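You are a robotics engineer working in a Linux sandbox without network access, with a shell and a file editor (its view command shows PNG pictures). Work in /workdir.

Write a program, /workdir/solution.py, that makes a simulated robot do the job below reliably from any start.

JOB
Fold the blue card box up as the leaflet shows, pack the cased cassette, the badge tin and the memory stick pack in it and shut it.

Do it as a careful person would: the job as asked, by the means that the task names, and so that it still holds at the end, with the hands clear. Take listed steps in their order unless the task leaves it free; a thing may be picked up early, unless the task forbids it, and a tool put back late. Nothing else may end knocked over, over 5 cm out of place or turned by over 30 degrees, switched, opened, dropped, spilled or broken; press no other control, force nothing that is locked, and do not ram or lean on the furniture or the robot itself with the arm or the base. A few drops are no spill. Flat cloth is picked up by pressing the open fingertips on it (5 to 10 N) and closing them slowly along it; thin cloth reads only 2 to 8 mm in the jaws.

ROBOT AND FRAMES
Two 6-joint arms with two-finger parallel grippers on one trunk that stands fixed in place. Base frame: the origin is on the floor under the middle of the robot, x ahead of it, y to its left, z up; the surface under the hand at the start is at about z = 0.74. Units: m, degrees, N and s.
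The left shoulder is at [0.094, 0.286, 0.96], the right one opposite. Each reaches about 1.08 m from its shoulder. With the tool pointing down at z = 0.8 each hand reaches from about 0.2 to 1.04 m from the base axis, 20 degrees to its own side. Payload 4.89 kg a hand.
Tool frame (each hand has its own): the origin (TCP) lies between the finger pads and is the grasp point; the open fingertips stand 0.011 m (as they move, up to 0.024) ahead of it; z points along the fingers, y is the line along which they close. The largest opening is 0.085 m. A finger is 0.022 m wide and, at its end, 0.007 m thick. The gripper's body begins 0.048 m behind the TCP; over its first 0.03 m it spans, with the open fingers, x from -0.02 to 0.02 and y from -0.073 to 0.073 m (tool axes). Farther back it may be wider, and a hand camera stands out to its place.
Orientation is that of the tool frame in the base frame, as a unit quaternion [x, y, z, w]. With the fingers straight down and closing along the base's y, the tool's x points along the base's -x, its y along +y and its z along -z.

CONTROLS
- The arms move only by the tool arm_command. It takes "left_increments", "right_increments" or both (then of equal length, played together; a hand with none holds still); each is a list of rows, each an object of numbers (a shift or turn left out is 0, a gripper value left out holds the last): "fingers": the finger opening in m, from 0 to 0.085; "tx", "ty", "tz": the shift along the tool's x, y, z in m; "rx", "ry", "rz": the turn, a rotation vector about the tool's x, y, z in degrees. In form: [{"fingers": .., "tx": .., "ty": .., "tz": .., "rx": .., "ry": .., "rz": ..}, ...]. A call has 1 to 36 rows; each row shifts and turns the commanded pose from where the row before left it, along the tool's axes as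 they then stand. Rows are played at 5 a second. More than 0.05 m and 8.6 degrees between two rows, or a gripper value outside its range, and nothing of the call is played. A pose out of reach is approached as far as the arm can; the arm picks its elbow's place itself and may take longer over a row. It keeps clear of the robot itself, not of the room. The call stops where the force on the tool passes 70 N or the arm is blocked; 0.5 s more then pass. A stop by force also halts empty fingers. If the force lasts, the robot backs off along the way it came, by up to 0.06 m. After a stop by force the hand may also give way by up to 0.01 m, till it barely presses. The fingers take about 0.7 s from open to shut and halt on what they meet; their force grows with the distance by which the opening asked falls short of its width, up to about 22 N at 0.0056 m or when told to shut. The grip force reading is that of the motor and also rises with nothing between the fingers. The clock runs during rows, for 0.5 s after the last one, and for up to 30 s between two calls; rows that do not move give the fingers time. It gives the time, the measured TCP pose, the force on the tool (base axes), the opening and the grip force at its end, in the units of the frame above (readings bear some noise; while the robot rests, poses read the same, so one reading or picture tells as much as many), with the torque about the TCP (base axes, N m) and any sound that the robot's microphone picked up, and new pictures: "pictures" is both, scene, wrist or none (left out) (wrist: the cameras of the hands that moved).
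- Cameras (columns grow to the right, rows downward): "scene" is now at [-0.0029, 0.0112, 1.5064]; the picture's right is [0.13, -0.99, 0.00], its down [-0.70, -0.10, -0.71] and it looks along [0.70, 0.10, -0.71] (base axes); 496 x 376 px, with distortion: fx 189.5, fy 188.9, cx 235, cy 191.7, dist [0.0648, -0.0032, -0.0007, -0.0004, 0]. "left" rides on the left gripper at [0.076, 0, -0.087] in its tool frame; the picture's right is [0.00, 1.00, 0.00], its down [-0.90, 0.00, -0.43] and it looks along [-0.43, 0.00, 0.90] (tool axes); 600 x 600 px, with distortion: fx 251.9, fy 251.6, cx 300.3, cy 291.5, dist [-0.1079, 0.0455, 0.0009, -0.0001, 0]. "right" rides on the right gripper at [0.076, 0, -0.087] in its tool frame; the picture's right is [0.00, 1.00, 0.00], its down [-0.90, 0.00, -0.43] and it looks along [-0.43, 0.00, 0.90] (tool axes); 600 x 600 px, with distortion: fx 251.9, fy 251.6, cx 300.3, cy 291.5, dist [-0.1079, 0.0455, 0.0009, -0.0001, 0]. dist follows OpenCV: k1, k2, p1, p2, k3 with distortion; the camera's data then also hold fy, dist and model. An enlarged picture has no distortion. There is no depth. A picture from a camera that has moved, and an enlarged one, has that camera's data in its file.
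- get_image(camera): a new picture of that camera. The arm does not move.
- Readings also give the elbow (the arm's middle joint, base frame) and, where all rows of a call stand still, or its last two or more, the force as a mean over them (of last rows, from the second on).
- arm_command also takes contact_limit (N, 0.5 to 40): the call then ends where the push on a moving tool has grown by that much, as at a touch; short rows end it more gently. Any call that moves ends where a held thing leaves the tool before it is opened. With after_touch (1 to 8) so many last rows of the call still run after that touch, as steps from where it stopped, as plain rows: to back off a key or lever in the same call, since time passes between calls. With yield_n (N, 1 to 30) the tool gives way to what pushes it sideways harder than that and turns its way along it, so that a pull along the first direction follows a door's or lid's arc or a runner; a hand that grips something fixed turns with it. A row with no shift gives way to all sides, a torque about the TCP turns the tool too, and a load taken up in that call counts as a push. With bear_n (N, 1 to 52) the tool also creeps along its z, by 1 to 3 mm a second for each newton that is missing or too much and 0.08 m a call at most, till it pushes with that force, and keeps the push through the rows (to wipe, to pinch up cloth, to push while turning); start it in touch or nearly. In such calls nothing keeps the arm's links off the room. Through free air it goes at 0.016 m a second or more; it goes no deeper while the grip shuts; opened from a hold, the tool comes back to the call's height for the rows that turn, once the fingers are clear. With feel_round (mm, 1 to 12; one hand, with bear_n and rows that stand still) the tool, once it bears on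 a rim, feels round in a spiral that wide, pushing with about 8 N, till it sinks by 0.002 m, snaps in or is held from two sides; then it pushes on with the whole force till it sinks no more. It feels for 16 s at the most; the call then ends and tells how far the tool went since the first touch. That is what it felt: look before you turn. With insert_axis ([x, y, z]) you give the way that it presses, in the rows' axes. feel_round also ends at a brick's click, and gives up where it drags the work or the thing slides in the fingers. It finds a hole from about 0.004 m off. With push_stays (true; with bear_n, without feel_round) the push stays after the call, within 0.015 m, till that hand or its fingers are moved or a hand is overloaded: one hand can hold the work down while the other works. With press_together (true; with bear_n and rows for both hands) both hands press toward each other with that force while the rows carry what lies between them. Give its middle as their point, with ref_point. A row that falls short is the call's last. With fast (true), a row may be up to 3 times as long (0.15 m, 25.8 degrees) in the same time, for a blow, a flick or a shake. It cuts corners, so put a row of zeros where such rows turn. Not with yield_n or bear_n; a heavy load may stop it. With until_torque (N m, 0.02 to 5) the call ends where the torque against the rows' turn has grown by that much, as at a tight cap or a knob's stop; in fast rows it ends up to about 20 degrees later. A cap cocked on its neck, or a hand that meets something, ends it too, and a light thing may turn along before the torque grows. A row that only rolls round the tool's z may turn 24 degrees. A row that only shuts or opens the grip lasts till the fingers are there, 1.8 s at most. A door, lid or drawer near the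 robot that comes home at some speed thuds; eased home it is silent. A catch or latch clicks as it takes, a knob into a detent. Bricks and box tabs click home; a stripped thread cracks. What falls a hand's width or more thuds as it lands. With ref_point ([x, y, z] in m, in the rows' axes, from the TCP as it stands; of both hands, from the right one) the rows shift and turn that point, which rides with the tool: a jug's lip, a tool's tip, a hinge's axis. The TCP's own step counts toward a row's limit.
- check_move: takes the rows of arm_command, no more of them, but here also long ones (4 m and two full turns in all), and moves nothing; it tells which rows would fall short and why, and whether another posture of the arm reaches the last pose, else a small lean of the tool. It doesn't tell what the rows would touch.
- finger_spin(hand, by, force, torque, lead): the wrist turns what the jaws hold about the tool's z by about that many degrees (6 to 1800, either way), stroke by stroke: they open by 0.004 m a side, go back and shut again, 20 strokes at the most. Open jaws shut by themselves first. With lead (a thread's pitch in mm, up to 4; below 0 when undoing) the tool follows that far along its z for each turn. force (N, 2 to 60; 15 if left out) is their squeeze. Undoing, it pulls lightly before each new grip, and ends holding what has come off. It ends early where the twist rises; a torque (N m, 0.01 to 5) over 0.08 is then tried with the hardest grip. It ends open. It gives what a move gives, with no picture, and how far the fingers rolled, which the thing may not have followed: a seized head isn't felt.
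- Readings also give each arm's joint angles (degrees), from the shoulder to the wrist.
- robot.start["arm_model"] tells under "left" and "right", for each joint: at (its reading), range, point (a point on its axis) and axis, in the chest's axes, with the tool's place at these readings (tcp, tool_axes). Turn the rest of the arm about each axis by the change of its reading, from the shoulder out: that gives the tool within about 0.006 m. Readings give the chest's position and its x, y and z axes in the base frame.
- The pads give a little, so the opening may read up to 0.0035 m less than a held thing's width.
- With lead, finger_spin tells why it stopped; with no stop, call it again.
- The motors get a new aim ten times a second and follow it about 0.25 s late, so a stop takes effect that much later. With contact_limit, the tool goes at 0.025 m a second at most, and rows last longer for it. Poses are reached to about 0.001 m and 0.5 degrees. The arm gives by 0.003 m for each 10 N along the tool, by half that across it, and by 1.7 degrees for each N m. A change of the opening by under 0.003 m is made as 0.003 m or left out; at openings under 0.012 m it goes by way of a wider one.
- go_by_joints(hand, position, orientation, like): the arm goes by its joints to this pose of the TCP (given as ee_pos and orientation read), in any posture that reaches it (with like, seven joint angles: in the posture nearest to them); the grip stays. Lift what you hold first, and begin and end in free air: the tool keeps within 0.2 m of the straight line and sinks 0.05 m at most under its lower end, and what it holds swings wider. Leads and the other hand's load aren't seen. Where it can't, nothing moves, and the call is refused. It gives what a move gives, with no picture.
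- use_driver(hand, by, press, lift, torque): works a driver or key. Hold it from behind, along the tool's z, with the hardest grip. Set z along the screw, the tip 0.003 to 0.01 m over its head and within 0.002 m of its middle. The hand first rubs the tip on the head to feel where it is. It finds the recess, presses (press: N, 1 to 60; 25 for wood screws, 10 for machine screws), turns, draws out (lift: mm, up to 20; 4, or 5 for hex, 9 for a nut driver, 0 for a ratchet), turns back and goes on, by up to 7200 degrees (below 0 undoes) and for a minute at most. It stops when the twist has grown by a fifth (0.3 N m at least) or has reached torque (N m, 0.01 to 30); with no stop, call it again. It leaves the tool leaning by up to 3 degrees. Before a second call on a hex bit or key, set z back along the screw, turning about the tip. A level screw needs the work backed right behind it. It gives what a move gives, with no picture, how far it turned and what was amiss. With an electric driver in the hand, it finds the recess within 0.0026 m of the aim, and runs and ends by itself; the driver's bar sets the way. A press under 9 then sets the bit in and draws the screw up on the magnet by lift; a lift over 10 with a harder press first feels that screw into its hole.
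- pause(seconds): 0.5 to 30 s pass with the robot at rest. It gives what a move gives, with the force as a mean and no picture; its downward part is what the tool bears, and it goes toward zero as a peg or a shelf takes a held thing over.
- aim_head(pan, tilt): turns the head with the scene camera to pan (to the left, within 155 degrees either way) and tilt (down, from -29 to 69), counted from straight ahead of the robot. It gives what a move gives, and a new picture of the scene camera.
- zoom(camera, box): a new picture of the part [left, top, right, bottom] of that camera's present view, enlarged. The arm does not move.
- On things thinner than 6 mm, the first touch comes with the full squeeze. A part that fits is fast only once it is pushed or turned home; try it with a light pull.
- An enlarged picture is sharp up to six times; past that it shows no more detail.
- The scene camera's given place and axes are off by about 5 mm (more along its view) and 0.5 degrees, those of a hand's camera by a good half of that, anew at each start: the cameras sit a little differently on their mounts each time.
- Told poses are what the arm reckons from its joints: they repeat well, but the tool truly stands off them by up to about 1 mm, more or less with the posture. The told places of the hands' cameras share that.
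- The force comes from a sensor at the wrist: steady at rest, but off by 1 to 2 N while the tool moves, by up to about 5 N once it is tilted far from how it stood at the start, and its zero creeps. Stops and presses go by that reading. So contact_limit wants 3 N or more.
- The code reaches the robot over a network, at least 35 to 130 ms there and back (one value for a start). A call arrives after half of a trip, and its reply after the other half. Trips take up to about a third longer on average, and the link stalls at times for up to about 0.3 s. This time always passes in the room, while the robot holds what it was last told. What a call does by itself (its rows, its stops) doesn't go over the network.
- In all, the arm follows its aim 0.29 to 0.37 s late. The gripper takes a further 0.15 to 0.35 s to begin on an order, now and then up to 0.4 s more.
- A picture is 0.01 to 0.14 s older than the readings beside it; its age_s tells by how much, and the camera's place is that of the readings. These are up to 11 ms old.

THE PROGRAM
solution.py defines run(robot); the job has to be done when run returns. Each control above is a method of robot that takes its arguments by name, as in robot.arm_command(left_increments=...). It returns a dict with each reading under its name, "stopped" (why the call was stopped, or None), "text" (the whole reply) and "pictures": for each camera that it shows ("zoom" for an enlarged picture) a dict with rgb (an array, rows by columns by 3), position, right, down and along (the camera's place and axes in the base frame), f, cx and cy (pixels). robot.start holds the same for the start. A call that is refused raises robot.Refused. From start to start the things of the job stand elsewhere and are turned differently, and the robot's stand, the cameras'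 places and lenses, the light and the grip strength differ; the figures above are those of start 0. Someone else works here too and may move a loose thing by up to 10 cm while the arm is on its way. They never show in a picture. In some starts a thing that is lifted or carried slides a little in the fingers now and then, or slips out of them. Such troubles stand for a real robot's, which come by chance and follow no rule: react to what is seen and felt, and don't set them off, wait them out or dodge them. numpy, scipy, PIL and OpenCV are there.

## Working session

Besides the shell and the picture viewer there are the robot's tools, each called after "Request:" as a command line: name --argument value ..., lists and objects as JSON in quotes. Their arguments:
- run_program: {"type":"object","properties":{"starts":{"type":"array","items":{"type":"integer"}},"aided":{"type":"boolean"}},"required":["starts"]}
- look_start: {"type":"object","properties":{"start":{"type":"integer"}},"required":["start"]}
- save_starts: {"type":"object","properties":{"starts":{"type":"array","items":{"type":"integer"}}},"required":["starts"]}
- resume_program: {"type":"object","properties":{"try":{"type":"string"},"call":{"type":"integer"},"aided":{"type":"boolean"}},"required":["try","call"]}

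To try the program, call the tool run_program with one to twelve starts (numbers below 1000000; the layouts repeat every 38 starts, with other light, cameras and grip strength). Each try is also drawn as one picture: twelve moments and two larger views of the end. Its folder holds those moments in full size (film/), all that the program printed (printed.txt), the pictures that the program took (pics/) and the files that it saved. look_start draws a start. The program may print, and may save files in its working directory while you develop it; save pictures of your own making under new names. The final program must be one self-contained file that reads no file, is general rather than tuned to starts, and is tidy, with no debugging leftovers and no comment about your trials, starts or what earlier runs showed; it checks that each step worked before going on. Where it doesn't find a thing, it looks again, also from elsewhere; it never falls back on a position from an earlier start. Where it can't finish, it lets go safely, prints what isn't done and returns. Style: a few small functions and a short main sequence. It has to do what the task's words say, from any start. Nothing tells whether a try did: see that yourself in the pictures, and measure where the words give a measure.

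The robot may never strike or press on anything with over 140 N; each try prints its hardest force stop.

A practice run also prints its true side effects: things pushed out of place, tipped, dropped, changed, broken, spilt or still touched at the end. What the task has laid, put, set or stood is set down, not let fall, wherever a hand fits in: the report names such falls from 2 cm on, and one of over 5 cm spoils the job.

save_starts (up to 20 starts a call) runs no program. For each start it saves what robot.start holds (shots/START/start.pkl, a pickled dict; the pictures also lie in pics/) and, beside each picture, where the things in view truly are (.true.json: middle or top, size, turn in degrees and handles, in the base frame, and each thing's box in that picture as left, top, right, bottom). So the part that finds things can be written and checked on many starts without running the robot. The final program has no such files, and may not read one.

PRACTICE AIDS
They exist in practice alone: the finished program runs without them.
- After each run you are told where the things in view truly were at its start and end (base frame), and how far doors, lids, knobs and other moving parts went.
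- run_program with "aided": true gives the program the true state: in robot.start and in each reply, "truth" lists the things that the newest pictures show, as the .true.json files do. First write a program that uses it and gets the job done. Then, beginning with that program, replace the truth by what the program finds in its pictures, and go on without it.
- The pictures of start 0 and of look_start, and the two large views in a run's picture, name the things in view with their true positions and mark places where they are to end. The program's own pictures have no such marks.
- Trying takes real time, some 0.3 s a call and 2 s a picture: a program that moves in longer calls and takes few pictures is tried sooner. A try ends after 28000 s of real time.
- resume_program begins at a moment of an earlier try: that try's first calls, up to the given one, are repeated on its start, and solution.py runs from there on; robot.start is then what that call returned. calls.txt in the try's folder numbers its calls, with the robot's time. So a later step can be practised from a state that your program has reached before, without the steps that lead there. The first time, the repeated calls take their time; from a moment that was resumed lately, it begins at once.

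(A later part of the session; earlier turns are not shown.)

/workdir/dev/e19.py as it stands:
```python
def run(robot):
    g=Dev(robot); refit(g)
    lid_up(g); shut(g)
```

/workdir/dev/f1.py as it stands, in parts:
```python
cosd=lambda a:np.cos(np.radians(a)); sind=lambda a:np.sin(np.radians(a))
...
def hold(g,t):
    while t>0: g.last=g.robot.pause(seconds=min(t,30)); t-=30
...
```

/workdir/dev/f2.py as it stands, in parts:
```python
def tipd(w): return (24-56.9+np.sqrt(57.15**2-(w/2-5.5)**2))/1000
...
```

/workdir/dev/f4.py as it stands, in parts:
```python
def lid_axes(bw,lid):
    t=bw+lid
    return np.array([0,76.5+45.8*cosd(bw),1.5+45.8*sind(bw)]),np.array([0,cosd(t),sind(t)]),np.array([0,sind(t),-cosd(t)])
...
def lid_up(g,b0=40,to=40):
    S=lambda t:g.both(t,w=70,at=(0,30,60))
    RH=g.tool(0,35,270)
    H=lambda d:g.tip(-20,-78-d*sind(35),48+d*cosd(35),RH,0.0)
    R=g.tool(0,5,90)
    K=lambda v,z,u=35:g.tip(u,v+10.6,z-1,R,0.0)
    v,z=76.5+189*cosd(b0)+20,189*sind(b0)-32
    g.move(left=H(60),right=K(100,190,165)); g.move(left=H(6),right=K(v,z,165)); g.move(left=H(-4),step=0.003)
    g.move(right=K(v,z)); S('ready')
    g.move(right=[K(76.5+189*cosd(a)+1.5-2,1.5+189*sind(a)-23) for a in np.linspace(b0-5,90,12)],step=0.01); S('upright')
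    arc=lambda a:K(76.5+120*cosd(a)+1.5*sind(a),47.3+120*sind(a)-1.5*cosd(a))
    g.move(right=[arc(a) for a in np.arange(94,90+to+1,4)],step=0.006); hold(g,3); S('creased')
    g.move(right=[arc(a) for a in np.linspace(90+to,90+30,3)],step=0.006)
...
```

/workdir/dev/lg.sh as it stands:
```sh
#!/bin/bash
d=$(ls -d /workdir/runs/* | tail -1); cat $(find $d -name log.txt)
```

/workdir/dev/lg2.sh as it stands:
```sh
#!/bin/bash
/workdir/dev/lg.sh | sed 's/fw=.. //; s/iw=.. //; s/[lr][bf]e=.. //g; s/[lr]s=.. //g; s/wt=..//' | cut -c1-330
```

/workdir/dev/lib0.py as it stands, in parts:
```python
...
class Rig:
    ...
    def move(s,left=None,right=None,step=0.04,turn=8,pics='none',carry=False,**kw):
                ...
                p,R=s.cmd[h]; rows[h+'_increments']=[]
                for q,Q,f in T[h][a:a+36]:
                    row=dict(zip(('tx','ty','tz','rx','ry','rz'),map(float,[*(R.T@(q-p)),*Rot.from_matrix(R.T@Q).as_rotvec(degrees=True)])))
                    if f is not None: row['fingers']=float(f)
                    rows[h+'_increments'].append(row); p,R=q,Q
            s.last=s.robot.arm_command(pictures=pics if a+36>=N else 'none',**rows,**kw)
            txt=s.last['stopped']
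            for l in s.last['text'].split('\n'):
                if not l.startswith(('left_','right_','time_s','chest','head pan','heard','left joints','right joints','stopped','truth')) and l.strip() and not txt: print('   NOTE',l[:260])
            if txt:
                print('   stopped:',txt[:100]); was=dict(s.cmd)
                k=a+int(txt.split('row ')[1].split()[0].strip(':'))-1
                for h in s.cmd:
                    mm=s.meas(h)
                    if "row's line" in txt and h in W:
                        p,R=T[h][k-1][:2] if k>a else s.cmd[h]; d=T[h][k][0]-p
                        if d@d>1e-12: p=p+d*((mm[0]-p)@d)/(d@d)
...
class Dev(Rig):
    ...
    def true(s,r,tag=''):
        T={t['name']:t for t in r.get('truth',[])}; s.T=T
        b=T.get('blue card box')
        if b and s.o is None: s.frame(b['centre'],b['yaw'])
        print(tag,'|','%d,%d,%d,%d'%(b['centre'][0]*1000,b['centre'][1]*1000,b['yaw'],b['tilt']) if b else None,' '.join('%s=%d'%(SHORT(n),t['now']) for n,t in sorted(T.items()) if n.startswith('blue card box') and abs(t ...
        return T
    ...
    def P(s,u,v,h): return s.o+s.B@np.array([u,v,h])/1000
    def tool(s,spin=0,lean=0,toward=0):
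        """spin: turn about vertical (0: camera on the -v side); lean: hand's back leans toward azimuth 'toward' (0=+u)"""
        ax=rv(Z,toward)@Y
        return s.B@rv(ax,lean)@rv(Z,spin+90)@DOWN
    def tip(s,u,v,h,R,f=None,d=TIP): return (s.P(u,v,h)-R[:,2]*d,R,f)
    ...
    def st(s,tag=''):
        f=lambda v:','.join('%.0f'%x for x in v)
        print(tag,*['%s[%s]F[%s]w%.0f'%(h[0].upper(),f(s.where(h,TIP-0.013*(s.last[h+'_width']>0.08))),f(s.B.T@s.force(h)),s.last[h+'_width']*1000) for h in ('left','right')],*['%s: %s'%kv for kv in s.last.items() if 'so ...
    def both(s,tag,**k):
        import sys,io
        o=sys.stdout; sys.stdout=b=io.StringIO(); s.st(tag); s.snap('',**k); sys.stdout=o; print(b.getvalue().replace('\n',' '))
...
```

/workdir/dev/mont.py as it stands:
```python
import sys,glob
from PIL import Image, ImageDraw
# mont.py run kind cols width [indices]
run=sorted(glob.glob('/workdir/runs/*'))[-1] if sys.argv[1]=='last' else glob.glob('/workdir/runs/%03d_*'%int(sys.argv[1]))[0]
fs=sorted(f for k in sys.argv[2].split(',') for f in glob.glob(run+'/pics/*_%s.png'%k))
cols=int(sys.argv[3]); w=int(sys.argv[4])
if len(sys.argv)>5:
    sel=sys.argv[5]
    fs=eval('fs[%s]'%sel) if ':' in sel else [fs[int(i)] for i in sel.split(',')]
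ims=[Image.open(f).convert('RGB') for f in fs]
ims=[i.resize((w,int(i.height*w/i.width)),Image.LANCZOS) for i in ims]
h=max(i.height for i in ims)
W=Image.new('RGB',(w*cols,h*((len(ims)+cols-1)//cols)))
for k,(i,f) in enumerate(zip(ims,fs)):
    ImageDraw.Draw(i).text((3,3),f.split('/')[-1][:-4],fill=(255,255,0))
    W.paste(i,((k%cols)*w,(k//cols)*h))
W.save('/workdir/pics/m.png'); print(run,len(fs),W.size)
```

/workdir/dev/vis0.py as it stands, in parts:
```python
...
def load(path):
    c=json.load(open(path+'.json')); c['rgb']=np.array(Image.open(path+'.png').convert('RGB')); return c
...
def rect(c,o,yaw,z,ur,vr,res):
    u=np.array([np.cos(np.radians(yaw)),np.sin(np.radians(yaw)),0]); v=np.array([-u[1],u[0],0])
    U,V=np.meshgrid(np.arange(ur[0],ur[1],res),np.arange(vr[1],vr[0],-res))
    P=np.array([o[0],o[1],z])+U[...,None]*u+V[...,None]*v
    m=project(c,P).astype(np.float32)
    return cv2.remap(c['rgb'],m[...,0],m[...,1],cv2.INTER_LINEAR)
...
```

Request:
resume_program --try "030_start17" --call 298 --aided true

```text
start 17: the program ran to its end; ended at 660 s after 51 calls; force stops 1, the hardest at 77 N; side effects: none; picture: runs/031_start17/film.png
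truly, at the start (base frame, m): blue card box middle [0.678, -0.099, 0.741], turned -88.0 degrees; cased cassette middle [0.809, 0.136, 0.775], turned 17.0 degrees; blue card box inside top [0.68, -0.099, 0.743], turned -88.0 degrees; badge tin middle [0.535, 0.109, 0.749], turned 157.0 degrees; memory stick pack middle [0.674, 0.143, 0.748], turned -160.0 degrees; blue card box right front ear middle [0.579, -0.221, 0.741], turned to -0.0 degrees (shut 90.0, open 0.0); cover nut middle [0.704, 0.44, 0.855], turned -90.0 degrees; tape echo mix knob middle [0.65, 0.356, 0.778], turned to 135.0 degrees (shut 0.0, open 270.0); blue card box wall top middle [0.553, -0.103, 0.741], turned to -0.0 degrees (shut 90.0, open 0.0); blue card box front wall middle [0.579, -0.102, 0.741], turned to -0.0 degrees (shut 90.0, open 0.0); blue card box inner wall middle [0.527, -0.103, 0.741], turned to 0.0 degrees (shut 90.0, open 0.0); head cover middle [0.704, 0.44, 0.827], turned -90.0 degrees; blue card box right side middle [0.681, -0.218, 0.741], turned to 0.0 degrees (shut 90.0, open 0.0); tape echo repeat knob middle [0.65, 0.398, 0.778], turned to 135.0 degrees (shut 0.0, open 270.0); tape echo time knob middle [0.65, 0.44, 0.778], turned to 135.0 degrees (shut 0.0, open 270.0); blue card box left front ear middle [0.573, 0.017, 0.741], turned to -0.0 degrees (shut 90.0, open 0.0)
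truly, at the end (base frame, m): blue card box middle [0.533, -0.111, 0.741], turned -92.0 degrees; cased cassette middle [0.515, -0.156, 0.751], turned -8.0 degrees; blue card box inside top [0.534, -0.111, 0.743], turned -92.0 degrees; badge tin middle [0.565, -0.08, 0.752], turned 156.0 degrees; memory stick pack middle [0.511, -0.076, 0.751], turned 89.0 degrees; blue card box right lid wing middle [0.617, -0.222, 0.852], turned to 24.7 degrees (shut 90.0, open 0.0); blue card box left lid wing middle [0.625, -0.007, 0.852], turned to 26.8 degrees (shut 90.0, open 0.0); blue card box lid flap middle [0.604, -0.114, 0.922], turned to 80.5 degrees (shut 90.0, open 0.0); blue card box right side middle [0.529, -0.212, 0.764], turned to 80.0 degrees (shut 90.0, open 0.0); blue card box left side middle [0.536, -0.011, 0.764], turned to 79.4 degrees (shut 90.0, open 0.0); blue card box right back ear middle [0.604, -0.189, 0.768], turned to 88.8 degrees (shut 90.0, open 0.0); blue card box lid middle [0.628, -0.115, 0.85], turned to 40.4 degrees (shut 90.0, open 0.0); blue card box left back ear middle [0.609, -0.038, 0.768], turned to 89.7 degrees (shut 90.0, open 0.0); blue card box left front ear middle [0.46, -0.036, 0.769], turned to 85.6 degrees (shut 90.0, open 0.0); blue card box right front ear middle [0.454, -0.181, 0.769], turned to 83.8 degrees (shut 90.0, open 0.0); teal t-shirt middle [0.725, -0.458, 0.766], its own corners (two of the hem, then the upper outer ends) [[0.67, -0.481, 0.746], [0.695, -0.434, 0.742], [0.734, -0.492, 0.741], [0.723, -0.312, 0.747]], the middle of its top edge [0.764, -0.42, 0.742], 20% lying open
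truly, parts that move: blue card box right front ear turns from 90 (shut) to 0 (open) degrees: -0 at the start, -0 to 89.1 on the way, 83.8 at the end; tape echo mix knob turns from 0 (shut) to 270 (open) degrees: 135 at the start, 135 to 135 on the way, 135 at the end; blue card box wall top turns from 90 (shut) to 0 (open) degrees: -0 at the start, -0 to 91.4 on the way, 45.7 at the end; blue card box front wall turns from 90 (shut) to 0 (open) degrees: -0 at the start, -0 to 89.4 on the way, 89.4 at the end; blue card box inner wall turns from 90 (shut) to 0 (open) degrees: 0 at the start, 0 to 108.8 on the way, 66.1 at the end; blue card box right side turns from 90 (shut) to 0 (open) degrees: 0 at the start, 0 to 90.2 on the way, 80 at the end; tape echo repeat knob turns from 0 (shut) to 270 (open) degrees: 135 at the start, 135 to 135 on the way, 135 at the end; tape echo time knob turns from 0 (shut) to 270 (open) degrees: 135 at the start, 135 to 135 on the way, 135 at the end
```

```bash
cd /workdir; dev/lg2.sh | tail -42; python3 dev/mont.py last zoom 4 400 -16:
```

```text
 | 575,-107,-90,0 llw=49 rlw=48 
ready L[-19,-75,48]F[-2,-2,6]w0 R[36,252,87]F[-0,-0,-0]w0  | 576,-107,-90,0 bw=39 llw=49 lf=99 rlw=48  
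upright L[-19,-75,47]F[-2,-2,6]w0 R[35,87,166]F[-0,-0,-0]w0  | 576,-107,-90,0 bw=86 llw=49 lid=5 lf=99 rlw=48  
creased L[-19,-75,47]F[-2,-2,6]w0 R[35,11,139]F[-1,1,0]w0  | 576,-107,-90,0 bw=90 llw=49 lid=39 lf=99 rlw=48  
let go L[-19,-98,77]F[-1,0,-0]w0 R[35,28,150]F[-1,-0,1]w0  | 576,-107,-90,0 bw=90 llw=49 lid=30 lf=99 rlw=48  
left V L[-104,18,134]F[-1,2,2]w36 R[35,29,150]F[0,-1,1]w0  | 576,-107,-90,0 bw=90 llw=49 lid=30 lf=99 rlw=48  
right off L[-103,18,134]F[-1,2,2]w36 R[35,55,165]F[1,-1,0]w0  | 576,-107,-90,0 bw=90 llw=49 lid=30 lf=99 rlw=48  
right V L[-104,18,134]F[-1,1,2]w36 R[104,17,132]F[1,-1,-0]w36  | 574,-107,-90,0 bw=90 llw=49 lid=31 lf=99 rlw=48  
wings L[-85,18,134]F[-6,1,2]w37 R[85,17,133]F[5,-1,1]w37  | 573,-105,-91,0 bw=87 llw=93 lid=31 lf=99 rlw=81  
in L[-85,-7,112]F[-5,7,15]w38 R[85,-7,111]F[6,4,14]w39  | 571,-105,-91,0 bw=90 llw=93 lid=42 lf=99 rlw=79  
   stopped: stopped in row 6 (right hand): the held thing left the tool; the commanded pose is now the measured 
70 L[-96,-18,94]F[1,8,31]w39 R[97,-17,92]F[-3,8,32]w39  | 547,-106,-91,0 bw=91 iw=105 lbe=103 llw=67 lid=43 lf=99 rbe=102 rlw=60  
80 L[-96,-17,89]F[1,13,50]w42 R[98,-16,88]F[1,13,54]w42  | 547,-106,-91,0 bw=91 iw=107 lbe=109 llw=66 lid=44 lf=99 rbe=107 rlw=58  
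   stopped: stopped in row 3 (right hand): the force on the tool passed its limit at 77 N (the readings are from
88 L[-98,-16,87]F[-5,0,5]w34 R[100,-14,85]F[4,-0,4]w35  | 541,-106,-90,0 bw=90 llw=60 lid=45 lf=99 rlw=56 
   NOTE stops so far: 1, the hardest at 77 N
92 L[-99,-23,60]F[-8,6,34]w42 R[98,-26,52]F[2,6,15]w50  | 537,-111,-93,0 bw=96 lbe=123 llw=18 lid=63 lf=97 rbe=121 rlw=15 
   NOTE stops so far: 1, the hardest at 77 N
94 L[-98,-23,58]F[-6,7,37]w42 R[97,-28,48]F[-2,1,14]w55  | 537,-111,-93,0 bw=97 lbe=125 llw=15 lid=64 lf=86 rbe=122 rlw=13 
   stopped: stopped in row 1 (right hand): the held thing left the tool; the commanded pose is now the measured 
   stopped: stopped in row 6 (left hand): the held thing left the tool; the commanded pose is now the measured o
   NOTE stops so far: 1, the hardest at 77 N
off L[-104,-5,115]F[-0,1,2]w36 R[104,-4,115]F[0,-2,-1]w36  | 533,-111,-92,0 bw=78 llw=26 lid=51 lf=80 rlw=24 
   NOTE stops so far: 1, the hardest at 77 N
5 L[-200,-1,200]F[0,1,2]w36 R[201,-1,200]F[-0,-2,-1]w36  | 533,-111,-92,0 llw=26 lid=40 lf=80 rlw=24 
25 L[-200,-1,200]F[-0,1,2]w36 R[201,-1,200]F[-0,-2,-1]w36  | 533,-111,-92,0 llw=26 lid=40 lf=80 rlw=24 
30 L[-200,-1,200]F[0,1,2]w36 R[201,-1,200]F[-0,-2,-2]w36  | 533,-111,-92,0 llw=26 lid=40 lf=80 rlw=24 
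/workdir/runs/031_start17 16 (1600, 1208)
```

View /workdir/pics/m.png

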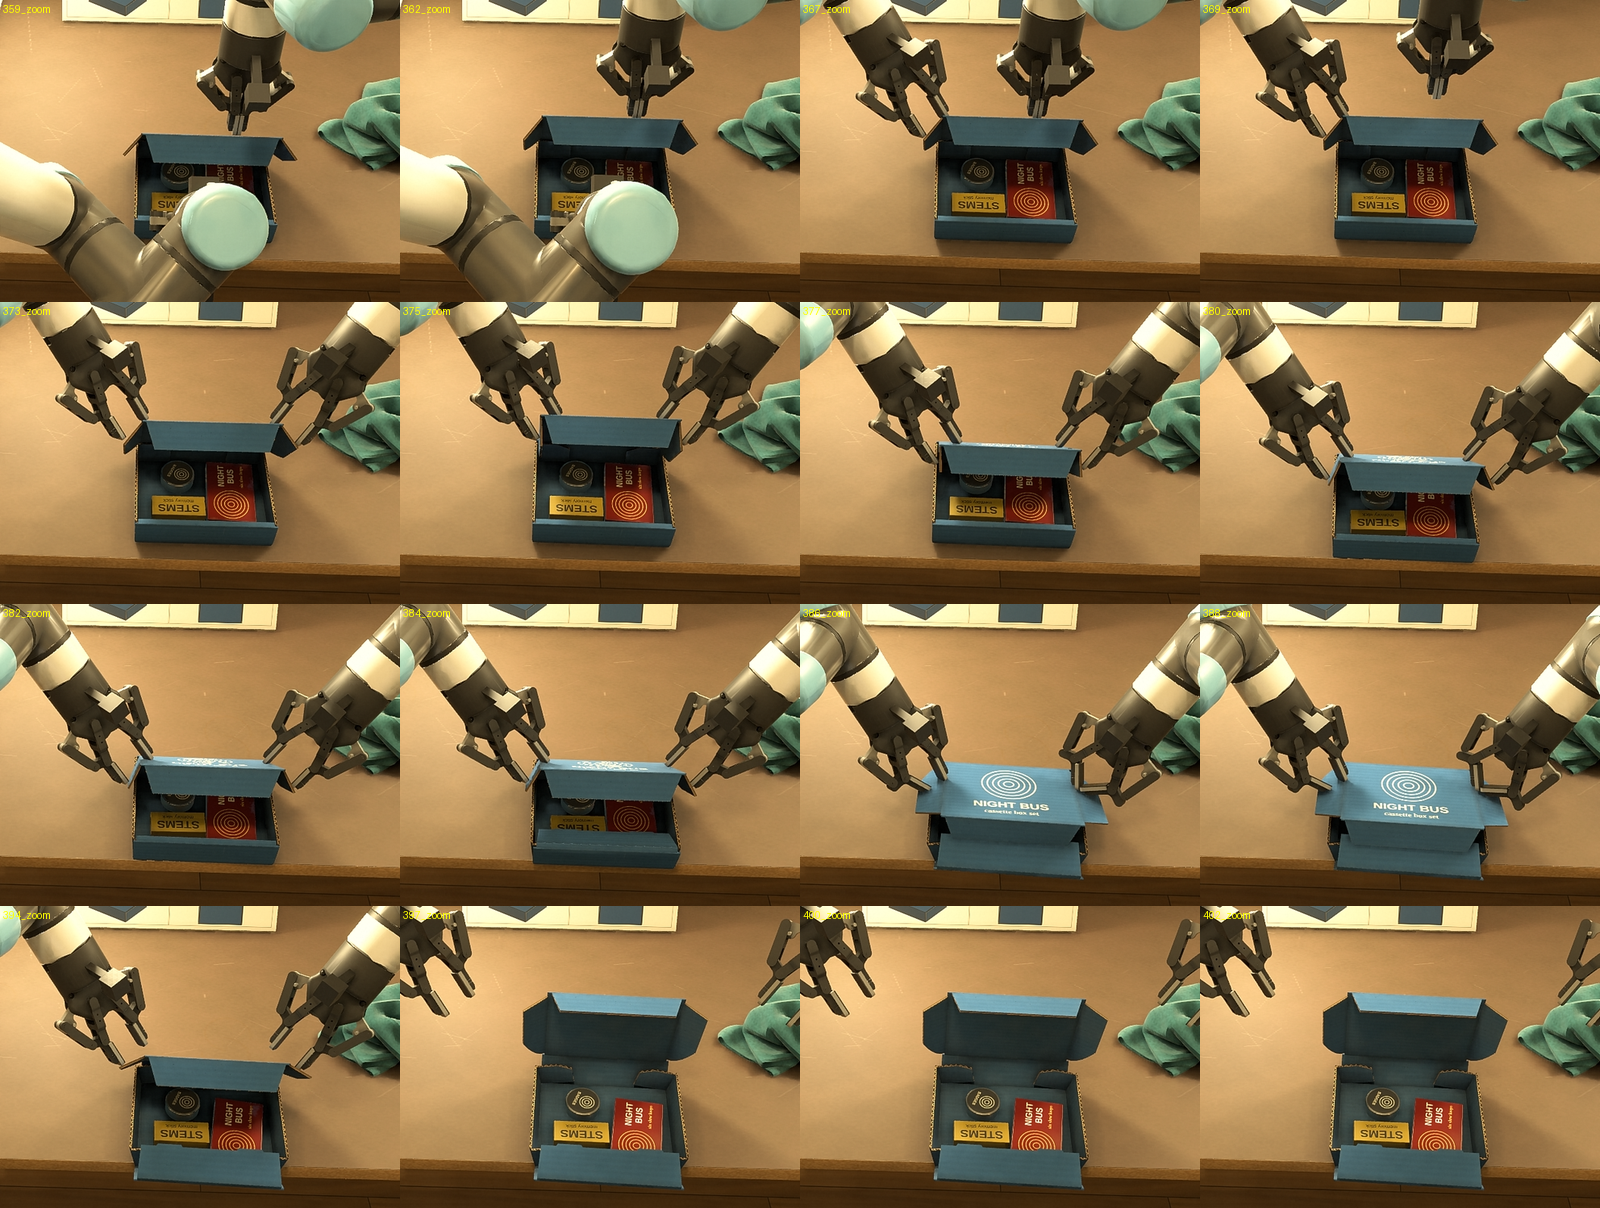

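```bash
cd /workdir/dev; sed -i 's/K=lambda v,z,u=35/K=lambda v,z,u=58/' f4.py; sed -i "s/'heard','left joints'/'heard','stops so','left joints'/" lib0.py; cat >> f4.py <<'EOF'
def straddle(g,s,lid,out,up=0,bw=90,w=56,r=100,lam=18,rho=30):
    Hh,es,n=lid_axes(bw,lid); m=s*X*sind(lam)+n*cosd(lam)
    z=-(m*cosd(rho)+es*sind(rho)); x=es*cosd(rho)-m*sind(rho); c=-s*X*cosd(lam)+n*sind(lam); d=tipd(w)*1000
    A=z*d+c*w/2+x*10.3
    p=np.linalg.solve([n,c,es],[n@(Hh-A)+1.5,c@(Hh+s*X*94.5+n*0.5)+w/2,es@(Hh-z*d)+r])+s*X*out+n*up
    return (g.P(*p),g.B@np.column_stack([x,np.cross(z,x),z]),w/1000)
def shut(g):
    S=lambda t:g.both(t,w=70,at=(0,30,60))
    V=lambda s,*a:straddle(g,s,*a)
    def go(L,**k): return g.move(left=[V(-1,*a) for a in L],right=[V(1,*a) for a in L],**k)['stopped']
    p,R=g.cmd['left']; g.move(left=(p-R[:,2]*0.04,R),step=0.01)
    g.move(left=[g.tip(-170,-90,130,g.tool(0,25,180),0.056),V(-1,30,70,30)]); g.move(left=V(-1,30,26,15)); g.move(left=V(-1,30,26),step=0.004); S('left V')
    p,R=g.cmd['right']; g.move(right=(p+g.B@lid_axes(90,30)[2]*0.03,R),step=0.01)
    g.move(right=V(1,30,40,30)); g.move(right=V(1,30,26,15)); g.move(right=V(1,30,26),step=0.004); S('right V')
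    go([(30,0)],step=0.004); S('wings')
    go([(30,-5)],step=0.002); S('wings')
    if go([(l,-5) for l in range(33,55,3)],step=0.004,contact_limit=8,carry=True): return S('jam')
    S('in')
    go([(56,5),(60,16),(70,16)],step=0.004); S(70)
    for l in (80,88,92,94):
        if go([(l,16)],step=0.004,contact_limit=12,carry=True): S('jam'); break
        S(l)
    hold(g,6)
    go([(l-5,16),(80,16,50)],step=0.005); S('off')
    g.move(left=g.tip(-200,0,200,g.cmd['left'][1]),right=g.tip(200,0,200,g.cmd['right'][1]))
    for t in (5,25,30): hold(g,t); S(t)
EOF
./mk.sh lib0.py f1.py f2.py f3.py f4.py f5.py e19.py
```

```text
(no output)
```

Request:
resume_program --try "030_start17" --call 298 --aided true

```text
start 17: the program ran to its end; ended at 580 s after 34 calls; force stops 0; side effects: set box lid is still touched; set box right dust is still touched; set box left dust is still touched; picture: runs/032_start17/film.png
truly, at the start (base frame, m): blue card box middle [0.678, -0.099, 0.741], turned -88.0 degrees; cased cassette middle [0.809, 0.136, 0.775], turned 17.0 degrees; blue card box inside top [0.68, -0.099, 0.743], turned -88.0 degrees; badge tin middle [0.535, 0.109, 0.749], turned 157.0 degrees; memory stick pack middle [0.674, 0.143, 0.748], turned -160.0 degrees; blue card box right front ear middle [0.579, -0.221, 0.741], turned to -0.0 degrees (shut 90.0, open 0.0); cover nut middle [0.704, 0.44, 0.855], turned -90.0 degrees; tape echo mix knob middle [0.65, 0.356, 0.778], turned to 135.0 degrees (shut 0.0, open 270.0); blue card box wall top middle [0.553, -0.103, 0.741], turned to -0.0 degrees (shut 90.0, open 0.0); blue card box front wall middle [0.579, -0.102, 0.741], turned to -0.0 degrees (shut 90.0, open 0.0);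 blue card box inner wall middle [0.527, -0.103, 0.741], turned to 0.0 degrees (shut 90.0, open 0.0); head cover middle [0.704, 0.44, 0.827], turned -90.0 degrees; blue card box right side middle [0.681, -0.218, 0.741], turned to 0.0 degrees (shut 90.0, open 0.0); tape echo repeat knob middle [0.65, 0.398, 0.778], turned to 135.0 degrees (shut 0.0, open 270.0); tape echo time knob middle [0.65, 0.44, 0.778], turned to 135.0 degrees (shut 0.0, open 270.0); blue card box left front ear middle [0.573, 0.017, 0.741], turned to -0.0 degrees (shut 90.0, open 0.0)
truly, at the end (base frame, m): blue card box middle [0.57, -0.107, 0.741], turned -90.0 degrees; cased cassette middle [0.576, -0.151, 0.751], turned -3.0 degrees; blue card box inside top [0.572, -0.107, 0.743], turned -90.0 degrees; badge tin middle [0.607, -0.073, 0.752], turned 155.0 degrees; memory stick pack middle [0.546, -0.072, 0.751], turned 90.0 degrees; blue card box right lid wing middle [0.597, -0.194, 0.842], turned to 105.8 degrees (shut 90.0, open 0.0); blue card box left lid wing middle [0.598, -0.02, 0.842], turned to 105.9 degrees (shut 90.0, open 0.0); blue card box lid middle [0.613, -0.107, 0.848], turned to 34.1 degrees (shut 90.0, open 0.0); blue card box lid flap middle [0.563, -0.107, 0.898], turned to 99.3 degrees (shut 90.0, open 0.0); blue card box left back ear middle [0.644, -0.036, 0.764], turned to 89.6 degrees (shut 90.0, open 0.0); blue card box right back ear middle [0.643, -0.178, 0.764], turned to 89.3 degrees (shut 90.0, open 0.0); blue card box right side middle [0.57, -0.203, 0.764], turned to 90.2 degrees (shut 90.0, open 0.0); blue card box left side middle [0.571, -0.01, 0.764], turned to 89.4 degrees (shut 90.0, open 0.0); blue card box back wall middle [0.648, -0.107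, 0.764], turned to 86.6 degrees (shut 90.0, open 0.0); blue card box wall top middle [0.497, -0.106, 0.786], turned to 90.9 degrees (shut 90.0, open 0.0); blue card box inner wall middle [0.501, -0.106, 0.764], turned to 88.2 degrees (shut 90.0, open 0.0)
truly, parts that move: blue card box right front ear turns from 90 (shut) to 0 (open) degrees: -0 at the start, -0 to -0 on the way, -0 at the end; tape echo mix knob turns from 0 (shut) to 270 (open) degrees: 135 at the start, 135 to 135 on the way, 135 at the end; blue card box wall top turns from 90 (shut) to 0 (open) degrees: -0 at the start, -0 to 91.4 on the way, 90.9 at the end; blue card box front wall turns from 90 (shut) to 0 (open) degrees: -0 at the start, -0 to 89.7 on the way, 89.4 at the end; blue card box inner wall turns from 90 (shut) to 0 (open) degrees: 0 at the start, 0 to 88.2 on the way, 88.2 at the end; blue card box right side turns from 90 (shut) to 0 (open) degrees: 0 at the start, 0 to 90.2 on the way, 90.2 at the end; tape echo repeat knob turns from 0 (shut) to 270 (open) degrees: 135 at the start, 135 to 135 on the way, 135 at the end; tape echo time knob turns from 0 (shut) to 270 (open) degrees: 135 at the start, 135 to 135 on the way, 135 at the end
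```

```bash
cd /workdir; dev/lg2.sh | tail -42; python3 dev/mont.py last zoom 4 400 -12:
```

```text
 | 575,-107,-90,0 llw=49 rlw=48 
ready L[-19,-75,48]F[1,-2,5]w0 R[59,252,86]F[0,-1,0]w0  | 576,-107,-90,0 bw=39 llw=49 lf=99 rlw=48  
upright L[-19,-75,48]F[-1,-2,6]w0 R[58,87,166]F[-1,0,-0]w0  | 576,-107,-90,0 bw=86 lid=5 lf=99 rlw=48  
creased L[-19,-75,48]F[-1,-2,5]w0 R[58,11,139]F[0,1,1]w0  | 576,-107,-90,0 bw=90 llw=49 lid=39 lf=99 rlw=48  
left V L[-89,22,130]F[-0,2,1]w56 R[58,29,150]F[-0,0,0]w0  | 575,-107,-91,0 bw=90 llw=49 lid=29 lf=99 rlw=48  
right V L[-89,22,130]F[0,1,1]w56 R[89,23,129]F[-0,-1,-1]w56  | 573,-107,-90,0 bw=89 llw=49 lid=29 lf=99 rlw=48  
wings L[-65,23,129]F[-8,0,1]w58 R[66,23,129]F[8,-0,-1]w58  | 572,-106,-91,0 bw=88 llw=92 lid=29 lf=99 rlw=84  
   stopped: stopped in row 3 (left hand): the held thing left the tool; the commanded pose is now the measured o
   stopped: stopped in row 1 (left hand): the held thing left the tool; the commanded pose is now the measured o
   stopped: stopped in row 1 (left hand): the held thing left the tool; the commanded pose is now the measured o
   stopped: stopped in row 1 (left hand): the held thing left the tool; the commanded pose is now the measured o
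   stopped: stopped in row 1 (left hand): the held thing left the tool; the commanded pose is now the measured o
   stopped: stopped in row 1 (left hand): the held thing left the tool; the commanded pose is now the measured o
wings L[-61,23,129]F[-10,1,2]w58 R[61,23,129]F[10,-0,1]w58  | 570,-107,-90,0 bw=87 llw=106 lid=31 lf=99 rlw=105  
   stopped: stopped in row 2 (left hand): the held thing left the tool; the commanded pose is now the measured o
jam L[-61,19,127]F[-3,1,2]w58 R[62,20,127]F[3,-1,-1]w57  | 570,-107,-90,0 bw=86 llw=105 lid=34 lf=99 rlw=105  
/workdir/runs/032_start17 9 (1600, 906)
```

View /workdir/pics/m.png

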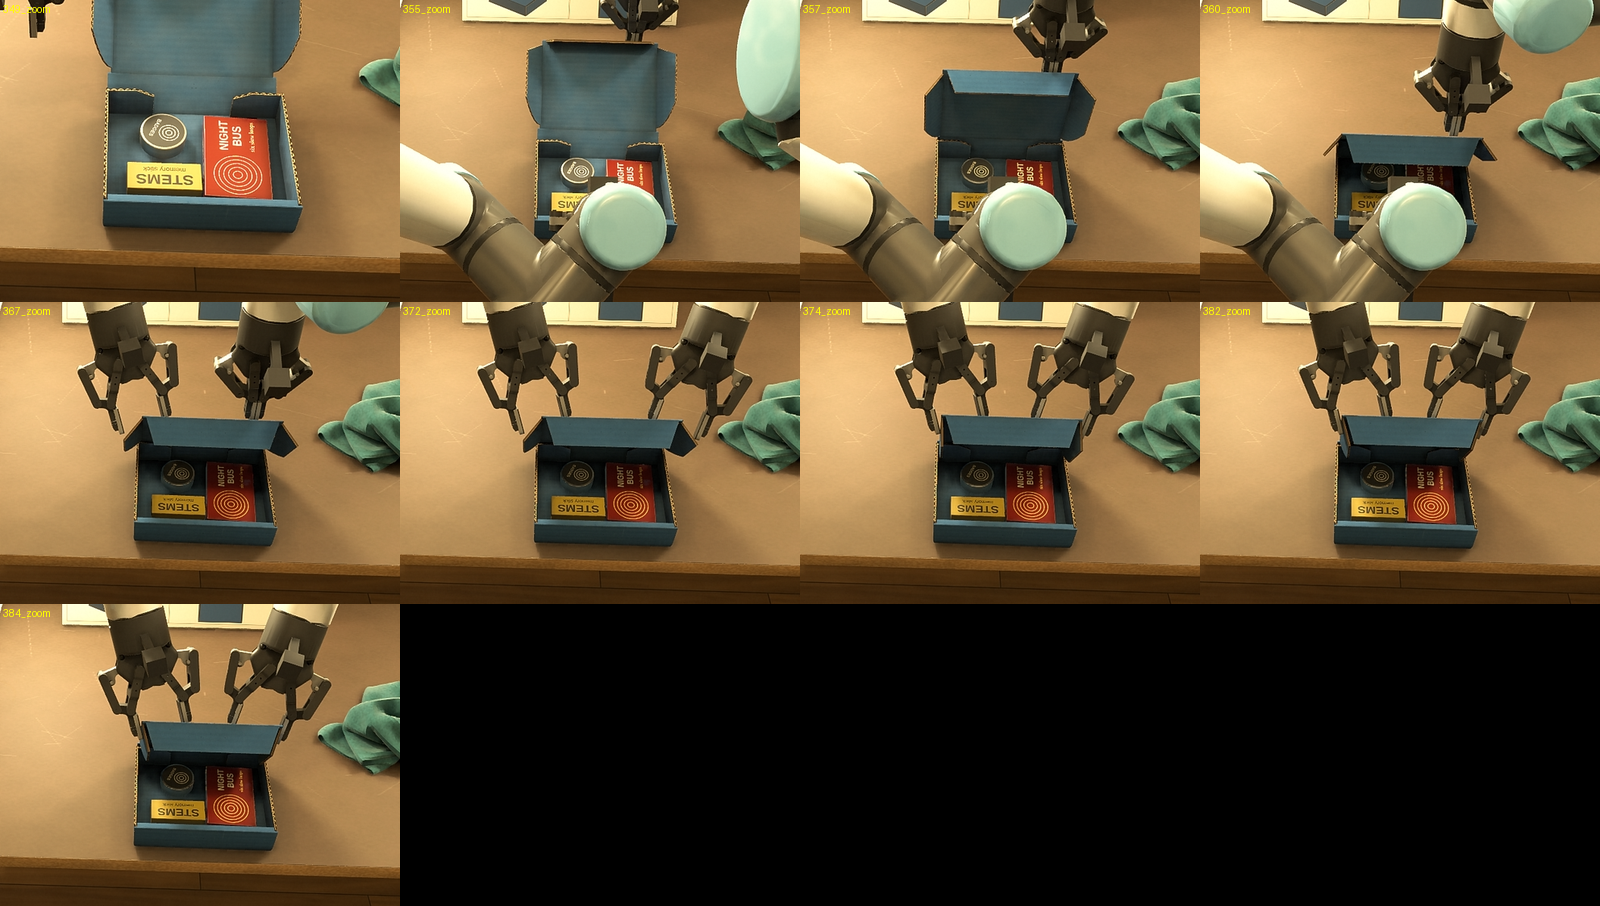

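```bash
cd /workdir/dev; sed -i 's/,contact_limit=8,carry=True/,contact_limit=12/; s/,contact_limit=12,carry=True/,contact_limit=12/' f4.py; sed -i "s/w%.0f'%(h\[0\]/w%.0f g%.0f'%(h[0]/; s/s.last\[h+'_width'\]\*1000) for h/s.last[h+'_width']*1000,s.last[h+'_gripper_force']) for h/" lib0.py
./mk.sh lib0.py f1.py f2.py f3.py f4.py f5.py e19.py
```

```text
(no output)
```

Request:
resume_program --try "030_start17" --call 298 --aided true

```text
start 17: the program ran to its end; ended at 668 s after 58 calls; force stops 0; side effects: none; picture: runs/033_start17/film.png
truly, at the start (base frame, m): blue card box middle [0.678, -0.099, 0.741], turned -88.0 degrees; cased cassette middle [0.809, 0.136, 0.775], turned 17.0 degrees; blue card box inside top [0.68, -0.099, 0.743], turned -88.0 degrees; badge tin middle [0.535, 0.109, 0.749], turned 157.0 degrees; memory stick pack middle [0.674, 0.143, 0.748], turned -160.0 degrees; blue card box right front ear middle [0.579, -0.221, 0.741], turned to -0.0 degrees (shut 90.0, open 0.0); cover nut middle [0.704, 0.44, 0.855], turned -90.0 degrees; tape echo mix knob middle [0.65, 0.356, 0.778], turned to 135.0 degrees (shut 0.0, open 270.0); blue card box wall top middle [0.553, -0.103, 0.741], turned to -0.0 degrees (shut 90.0, open 0.0); blue card box front wall middle [0.579, -0.102, 0.741], turned to -0.0 degrees (shut 90.0, open 0.0); blue card box inner wall middle [0.527, -0.103, 0.741], turned to 0.0 degrees (shut 90.0, open 0.0); head cover middle [0.704, 0.44, 0.827], turned -90.0 degrees; blue card box right side middle [0.681, -0.218, 0.741], turned to 0.0 degrees (shut 90.0, open 0.0); tape echo repeat knob middle [0.65, 0.398, 0.778], turned to 135.0 degrees (shut 0.0, open 270.0); tape echo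 time knob middle [0.65, 0.44, 0.778], turned to 135.0 degrees (shut 0.0, open 270.0); blue card box left front ear middle [0.573, 0.017, 0.741], turned to -0.0 degrees (shut 90.0, open 0.0)
truly, at the end (base frame, m): blue card box middle [0.57, -0.107, 0.741], turned -91.0 degrees; cased cassette middle [0.576, -0.152, 0.751], turned -3.0 degrees; blue card box inside top [0.572, -0.107, 0.743], turned -91.0 degrees; badge tin middle [0.607, -0.074, 0.752], turned 155.0 degrees; memory stick pack middle [0.545, -0.073, 0.751], turned 89.0 degrees; blue card box right side middle [0.569, -0.204, 0.764], turned to 90.0 degrees (shut 90.0, open 0.0); blue card box left side middle [0.571, -0.011, 0.764], turned to 89.5 degrees (shut 90.0, open 0.0); blue card box right lid wing middle [0.572, -0.2, 0.766], turned to 87.6 degrees (shut 90.0, open 0.0); blue card box left lid wing middle [0.574, -0.015, 0.766], turned to 87.6 degrees (shut 90.0, open 0.0); blue card box right back ear middle [0.643, -0.179, 0.764], turned to 90.0 degrees (shut 90.0, open 0.0); blue card box right front ear middle [0.496, -0.175, 0.764], turned to 89.6 degrees (shut 90.0, open 0.0); blue card box left back ear middle [0.644, -0.037, 0.764], turned to 90.0 degrees (shut 90.0, open 0.0); blue card box lid middle [0.575, -0.107, 0.783], turned to 92.3 degrees (shut 90.0, open 0.0); blue card box wall top middle [0.497, -0.107, 0.786], turned to 90.8 degrees (shut 90.0, open 0.0); teal t-shirt middle [0.725, -0.458, 0.766], its own corners (two of the hem, then the upper outer ends) [[0.67, -0.481, 0.746], [0.695, -0.434, 0.742], [0.734, -0.492, 0.741], [0.723, -0.312, 0.747]], the middle of its top edge [0.764, -0.42, 0.742], 20% lying open; blue card box inner wall middle [0.5, -0.107,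 0.764], turned to 88.3 degrees (shut 90.0, open 0.0)
truly, parts that move: blue card box right front ear turns from 90 (shut) to 0 (open) degrees: -0 at the start, -0 to 89.6 on the way, 89.6 at the end; tape echo mix knob turns from 0 (shut) to 270 (open) degrees: 135 at the start, 135 to 135 on the way, 135 at the end; blue card box wall top turns from 90 (shut) to 0 (open) degrees: -0 at the start, -0 to 91.4 on the way, 90.8 at the end; blue card box front wall turns from 90 (shut) to 0 (open) degrees: -0 at the start, -0 to 89.7 on the way, 89.4 at the end; blue card box inner wall turns from 90 (shut) to 0 (open) degrees: 0 at the start, 0 to 88.3 on the way, 88.3 at the end; blue card box right side turns from 90 (shut) to 0 (open) degrees: 0 at the start, 0 to 90.2 on the way, 90 at the end; tape echo repeat knob turns from 0 (shut) to 270 (open) degrees: 135 at the start, 135 to 135 on the way, 135 at the end; tape echo time knob turns from 0 (shut) to 270 (open) degrees: 135 at the start, 135 to 135 on the way, 135 at the end
```

```bash
cd /workdir; dev/lg2.sh | cut -c1-170 | tail -52; python3 dev/mont.py last zoom 4 400 -12:
```

```text
 | 575,-107,-90,0 llw=49 rlw=48 
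ready L[-19,-75,48]F[1,-2,5]w0 g21 R[59,252,86]F[0,-1,0]w0 g25  | 576,-107,-90,0 bw=39 llw=49 lf=99 rlw=48  
upright L[-19,-75,48]F[-1,-3,5]w0 g20 R[58,87,166]F[-0,-0,0]w0 g21  | 576,-107,-90,0 bw=87 lid=5 lf=99 rlw=48  
creased L[-19,-75,48]F[-1,-3,6]w0 g20 R[58,11,139]F[0,1,1]w0 g21  | 576,-107,-90,0 bw=90 llw=49 lid=39 lf=99 rlw=48  
left V L[-89,23,130]F[-0,1,1]w56 g0 R[58,29,150]F[1,-0,1]w0 g21  | 575,-107,-91,0 bw=89 llw=49 lid=30 lf=99 rlw=48  
right V L[-89,23,130]F[-0,1,1]w56 g0 R[89,23,129]F[0,-0,-1]w56 g0  | 574,-107,-90,0 bw=89 llw=49 lid=29 lf=99 rlw=48  
wings L[-66,23,129]F[-9,2,2]w58 g4 R[67,23,128]F[8,-1,-1]w58 g4  | 572,-106,-91,0 bw=88 llw=92 lid=30 lf=99 rlw=83  
   stopped: stopped in row 3 (left hand): the held thing left the tool; the commanded pose is now the measured o
   stopped: stopped in row 1 (left hand): the held thing left the tool; the commanded pose is now the measured o
   stopped: stopped in row 1 (left hand): the held thing left the tool; the commanded pose is now the measured o
   stopped: stopped in row 1 (left hand): the held thing left the tool; the commanded pose is now the measured o
   stopped: stopped in row 1 (left hand): the held thing left the tool; the commanded pose is now the measured o
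   stopped: stopped in row 1 (left hand): the held thing left the tool; the commanded pose is now the measured o
   stopped: stopped in row 1 (left hand): the held thing left the tool; the commanded pose is now the measured o
wings L[-61,23,129]F[-11,2,2]w58 g6 R[61,23,129]F[10,-2,-0]w58 g5  | 570,-107,-91,0 bw=86 llw=107 lid=31 lf=99 rlw=105  
   stopped: stopped in row 1 (left hand): the held thing left the tool; the commanded pose is now the measured o
   stopped: stopped in row 4 (right hand): the held thing left the tool; the commanded pose is now the measured 
in L[-61,-5,100]F[-10,1,2]w58 g6 R[61,-6,100]F[9,-2,2]w58 g6  | 574,-107,-91,0 llw=107 lid=52 lf=99 rlw=106  
   stopped: stopped in row 5 (left hand): the held thing left the tool; the commanded pose is now the measured o
70 L[-79,-18,75]F[-1,1,2]w56 g0 R[79,-18,76]F[1,-0,2]w56 g0  | 572,-107,-90,0 llw=87 lid=67 lf=99 rlw=87  
80 L[-79,-21,59]F[-0,-1,2]w56 g1 R[79,-21,59]F[2,-2,2]w56 g0  | 571,-107,-90,0 llw=87 lid=77 lf=99 rlw=87  
88 L[-80,-22,45]F[-1,-0,2]w56 g0 R[79,-22,45]F[1,-0,2]w56 g0  | 570,-107,-91,0 llw=87 lid=86 lf=99 rlw=87  
92 L[-80,-21,38]F[-1,-1,2]w56 g0 R[79,-22,38]F[2,-2,2]w56 g0  | 570,-107,-91,0 llw=87 lid=90 lf=99 rlw=87  
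94 L[-79,-21,36]F[-2,-0,4]w57 g1 R[79,-21,36]F[2,-1,4]w56 g1  | 570,-107,-91,0 llw=87 lid=92 lf=99 rlw=87  
off L[-79,-12,108]F[-1,-0,1]w56 g0 R[79,-12,107]F[1,-1,0]w56 g0  | 570,-107,-91,0 llw=87 lid=92 lf=99 rlw=87  
5 L[-200,-0,200]F[0,0,1]w56 g0 R[199,-0,200]F[1,-1,0]w56 g0  | 570,-107,-91,0 llw=87 lid=92 lf=99 rlw=87  
25 L[-200,-0,200]F[-0,-0,1]w56 g0 R[199,-0,200]F[1,-1,0]w56 g0  | 570,-107,-91,0 llw=87 lid=92 lf=99 rlw=87  
30 L[-200,-0,200]F[-0,0,1]w56 g0 R[199,-0,200]F[1,-1,0]w56 g0  | 570,-107,-91,0 llw=87 lid=92 lf=99 rlw=87  
/workdir/runs/033_start17 12 (1600, 906)
```

View /workdir/pics/m.png

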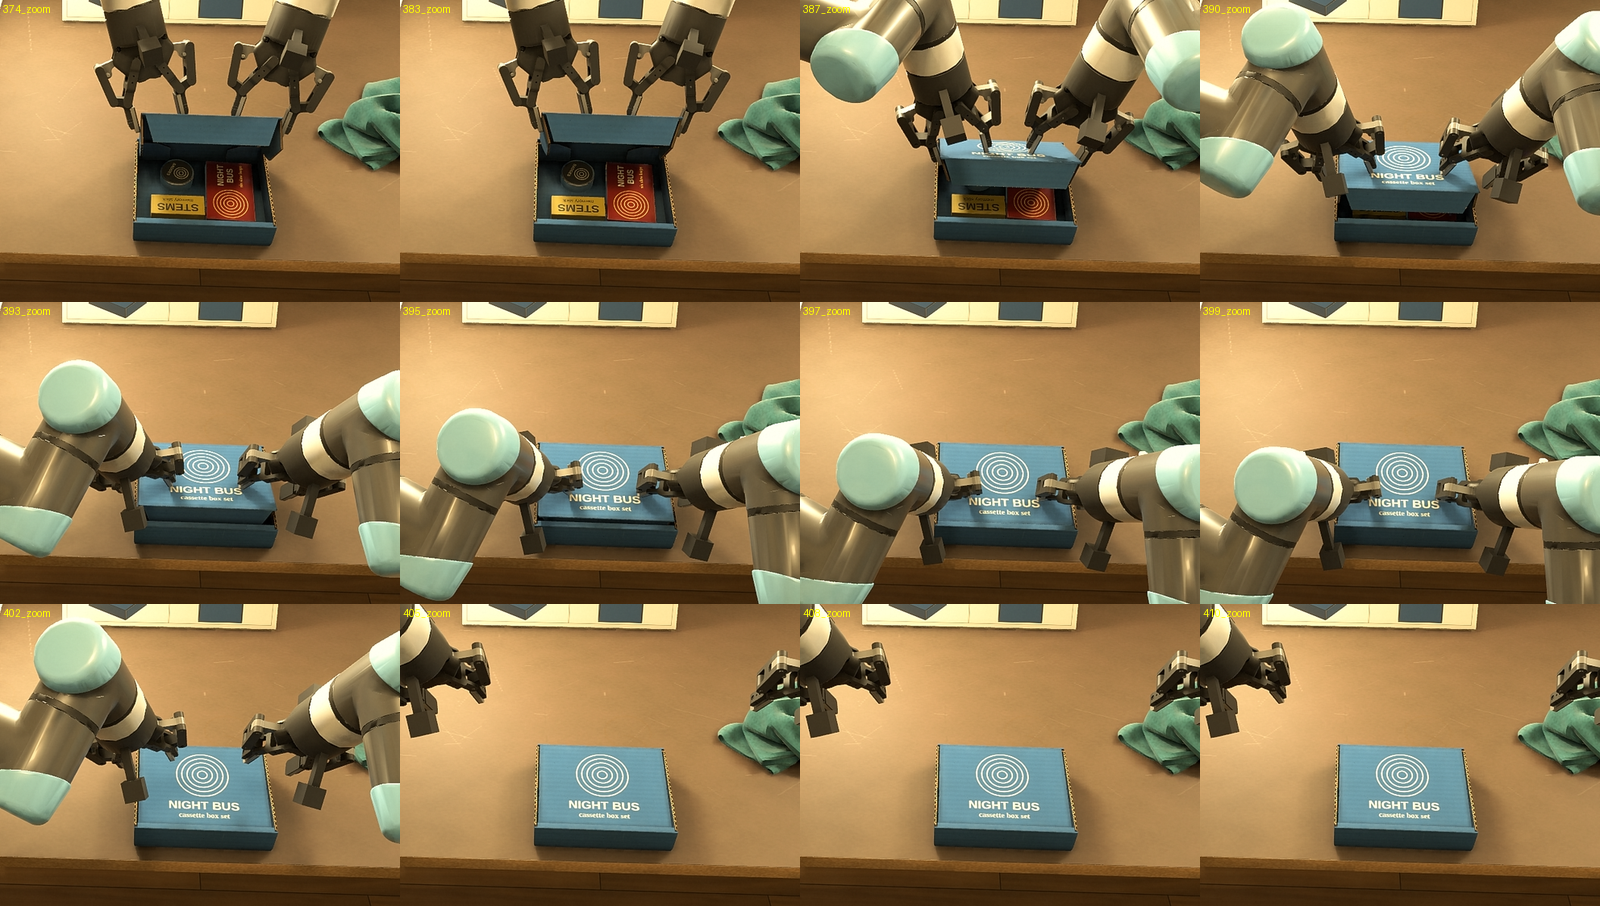

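```bash
cd /workdir; cat > dev/lay.py <<'EOF'
import sys; sys.path.insert(0,'dev')
from vis0 import *
half=[(91.5,-172.5),(94.5,-128.3),(98.7,-122),(98.7,-76.5),(100.5,-76),(100.5,-132.5),(130.5,-132.5),(140.7,-112),(142,-73.5),(142,73.5),(140.7,105),(130.5,125.5),(93,128),(100,130),(108,135),(117,144),(125,158),(130.3,169),(130.3,245),(93,259),(87.7,265.5),(77,303.3)]
out=np.array(half+[(-u,v) for u,v in half[::-1]])/1000
ims=[]
for s in range(20):
    c=load('shots/%d/pics/000_scene'%s); T=json.load(open('shots/%d/pics/000_scene.true.json'%s))
    T=T if isinstance(T,list) else T.get('things',T); T={t['name']:t for t in T}
    im=rect(c,(0,0),-90,0.74,(-0.55,0.65),(0.3,1.15),0.003)
    px=lambda p:np.c_[(-p[:,1]+0.55)/0.003,(1.15-p[:,0])/0.003].astype(np.int32)
    b=T['blue card box']; a=np.radians(b['yaw']); R=np.array([[np.cos(a),-np.sin(a)],[np.sin(a),np.cos(a)]])
    cv2.polylines(im,[px(out@R.T+b['centre'][:2])],True,(255,255,0),1)
    cv2.putText(im,'%d yaw %d'%(s,b['yaw']),(5,275),0,0.6,(255,255,255),2)
    ims.append(im[:283,:400])
Image.fromarray(np.vstack([np.hstack(ims[i:i+4]) for i in range(0,20,4)])).save('pics/m.png')
EOF
python3 dev/lay.py
```

```text
(no output)
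```

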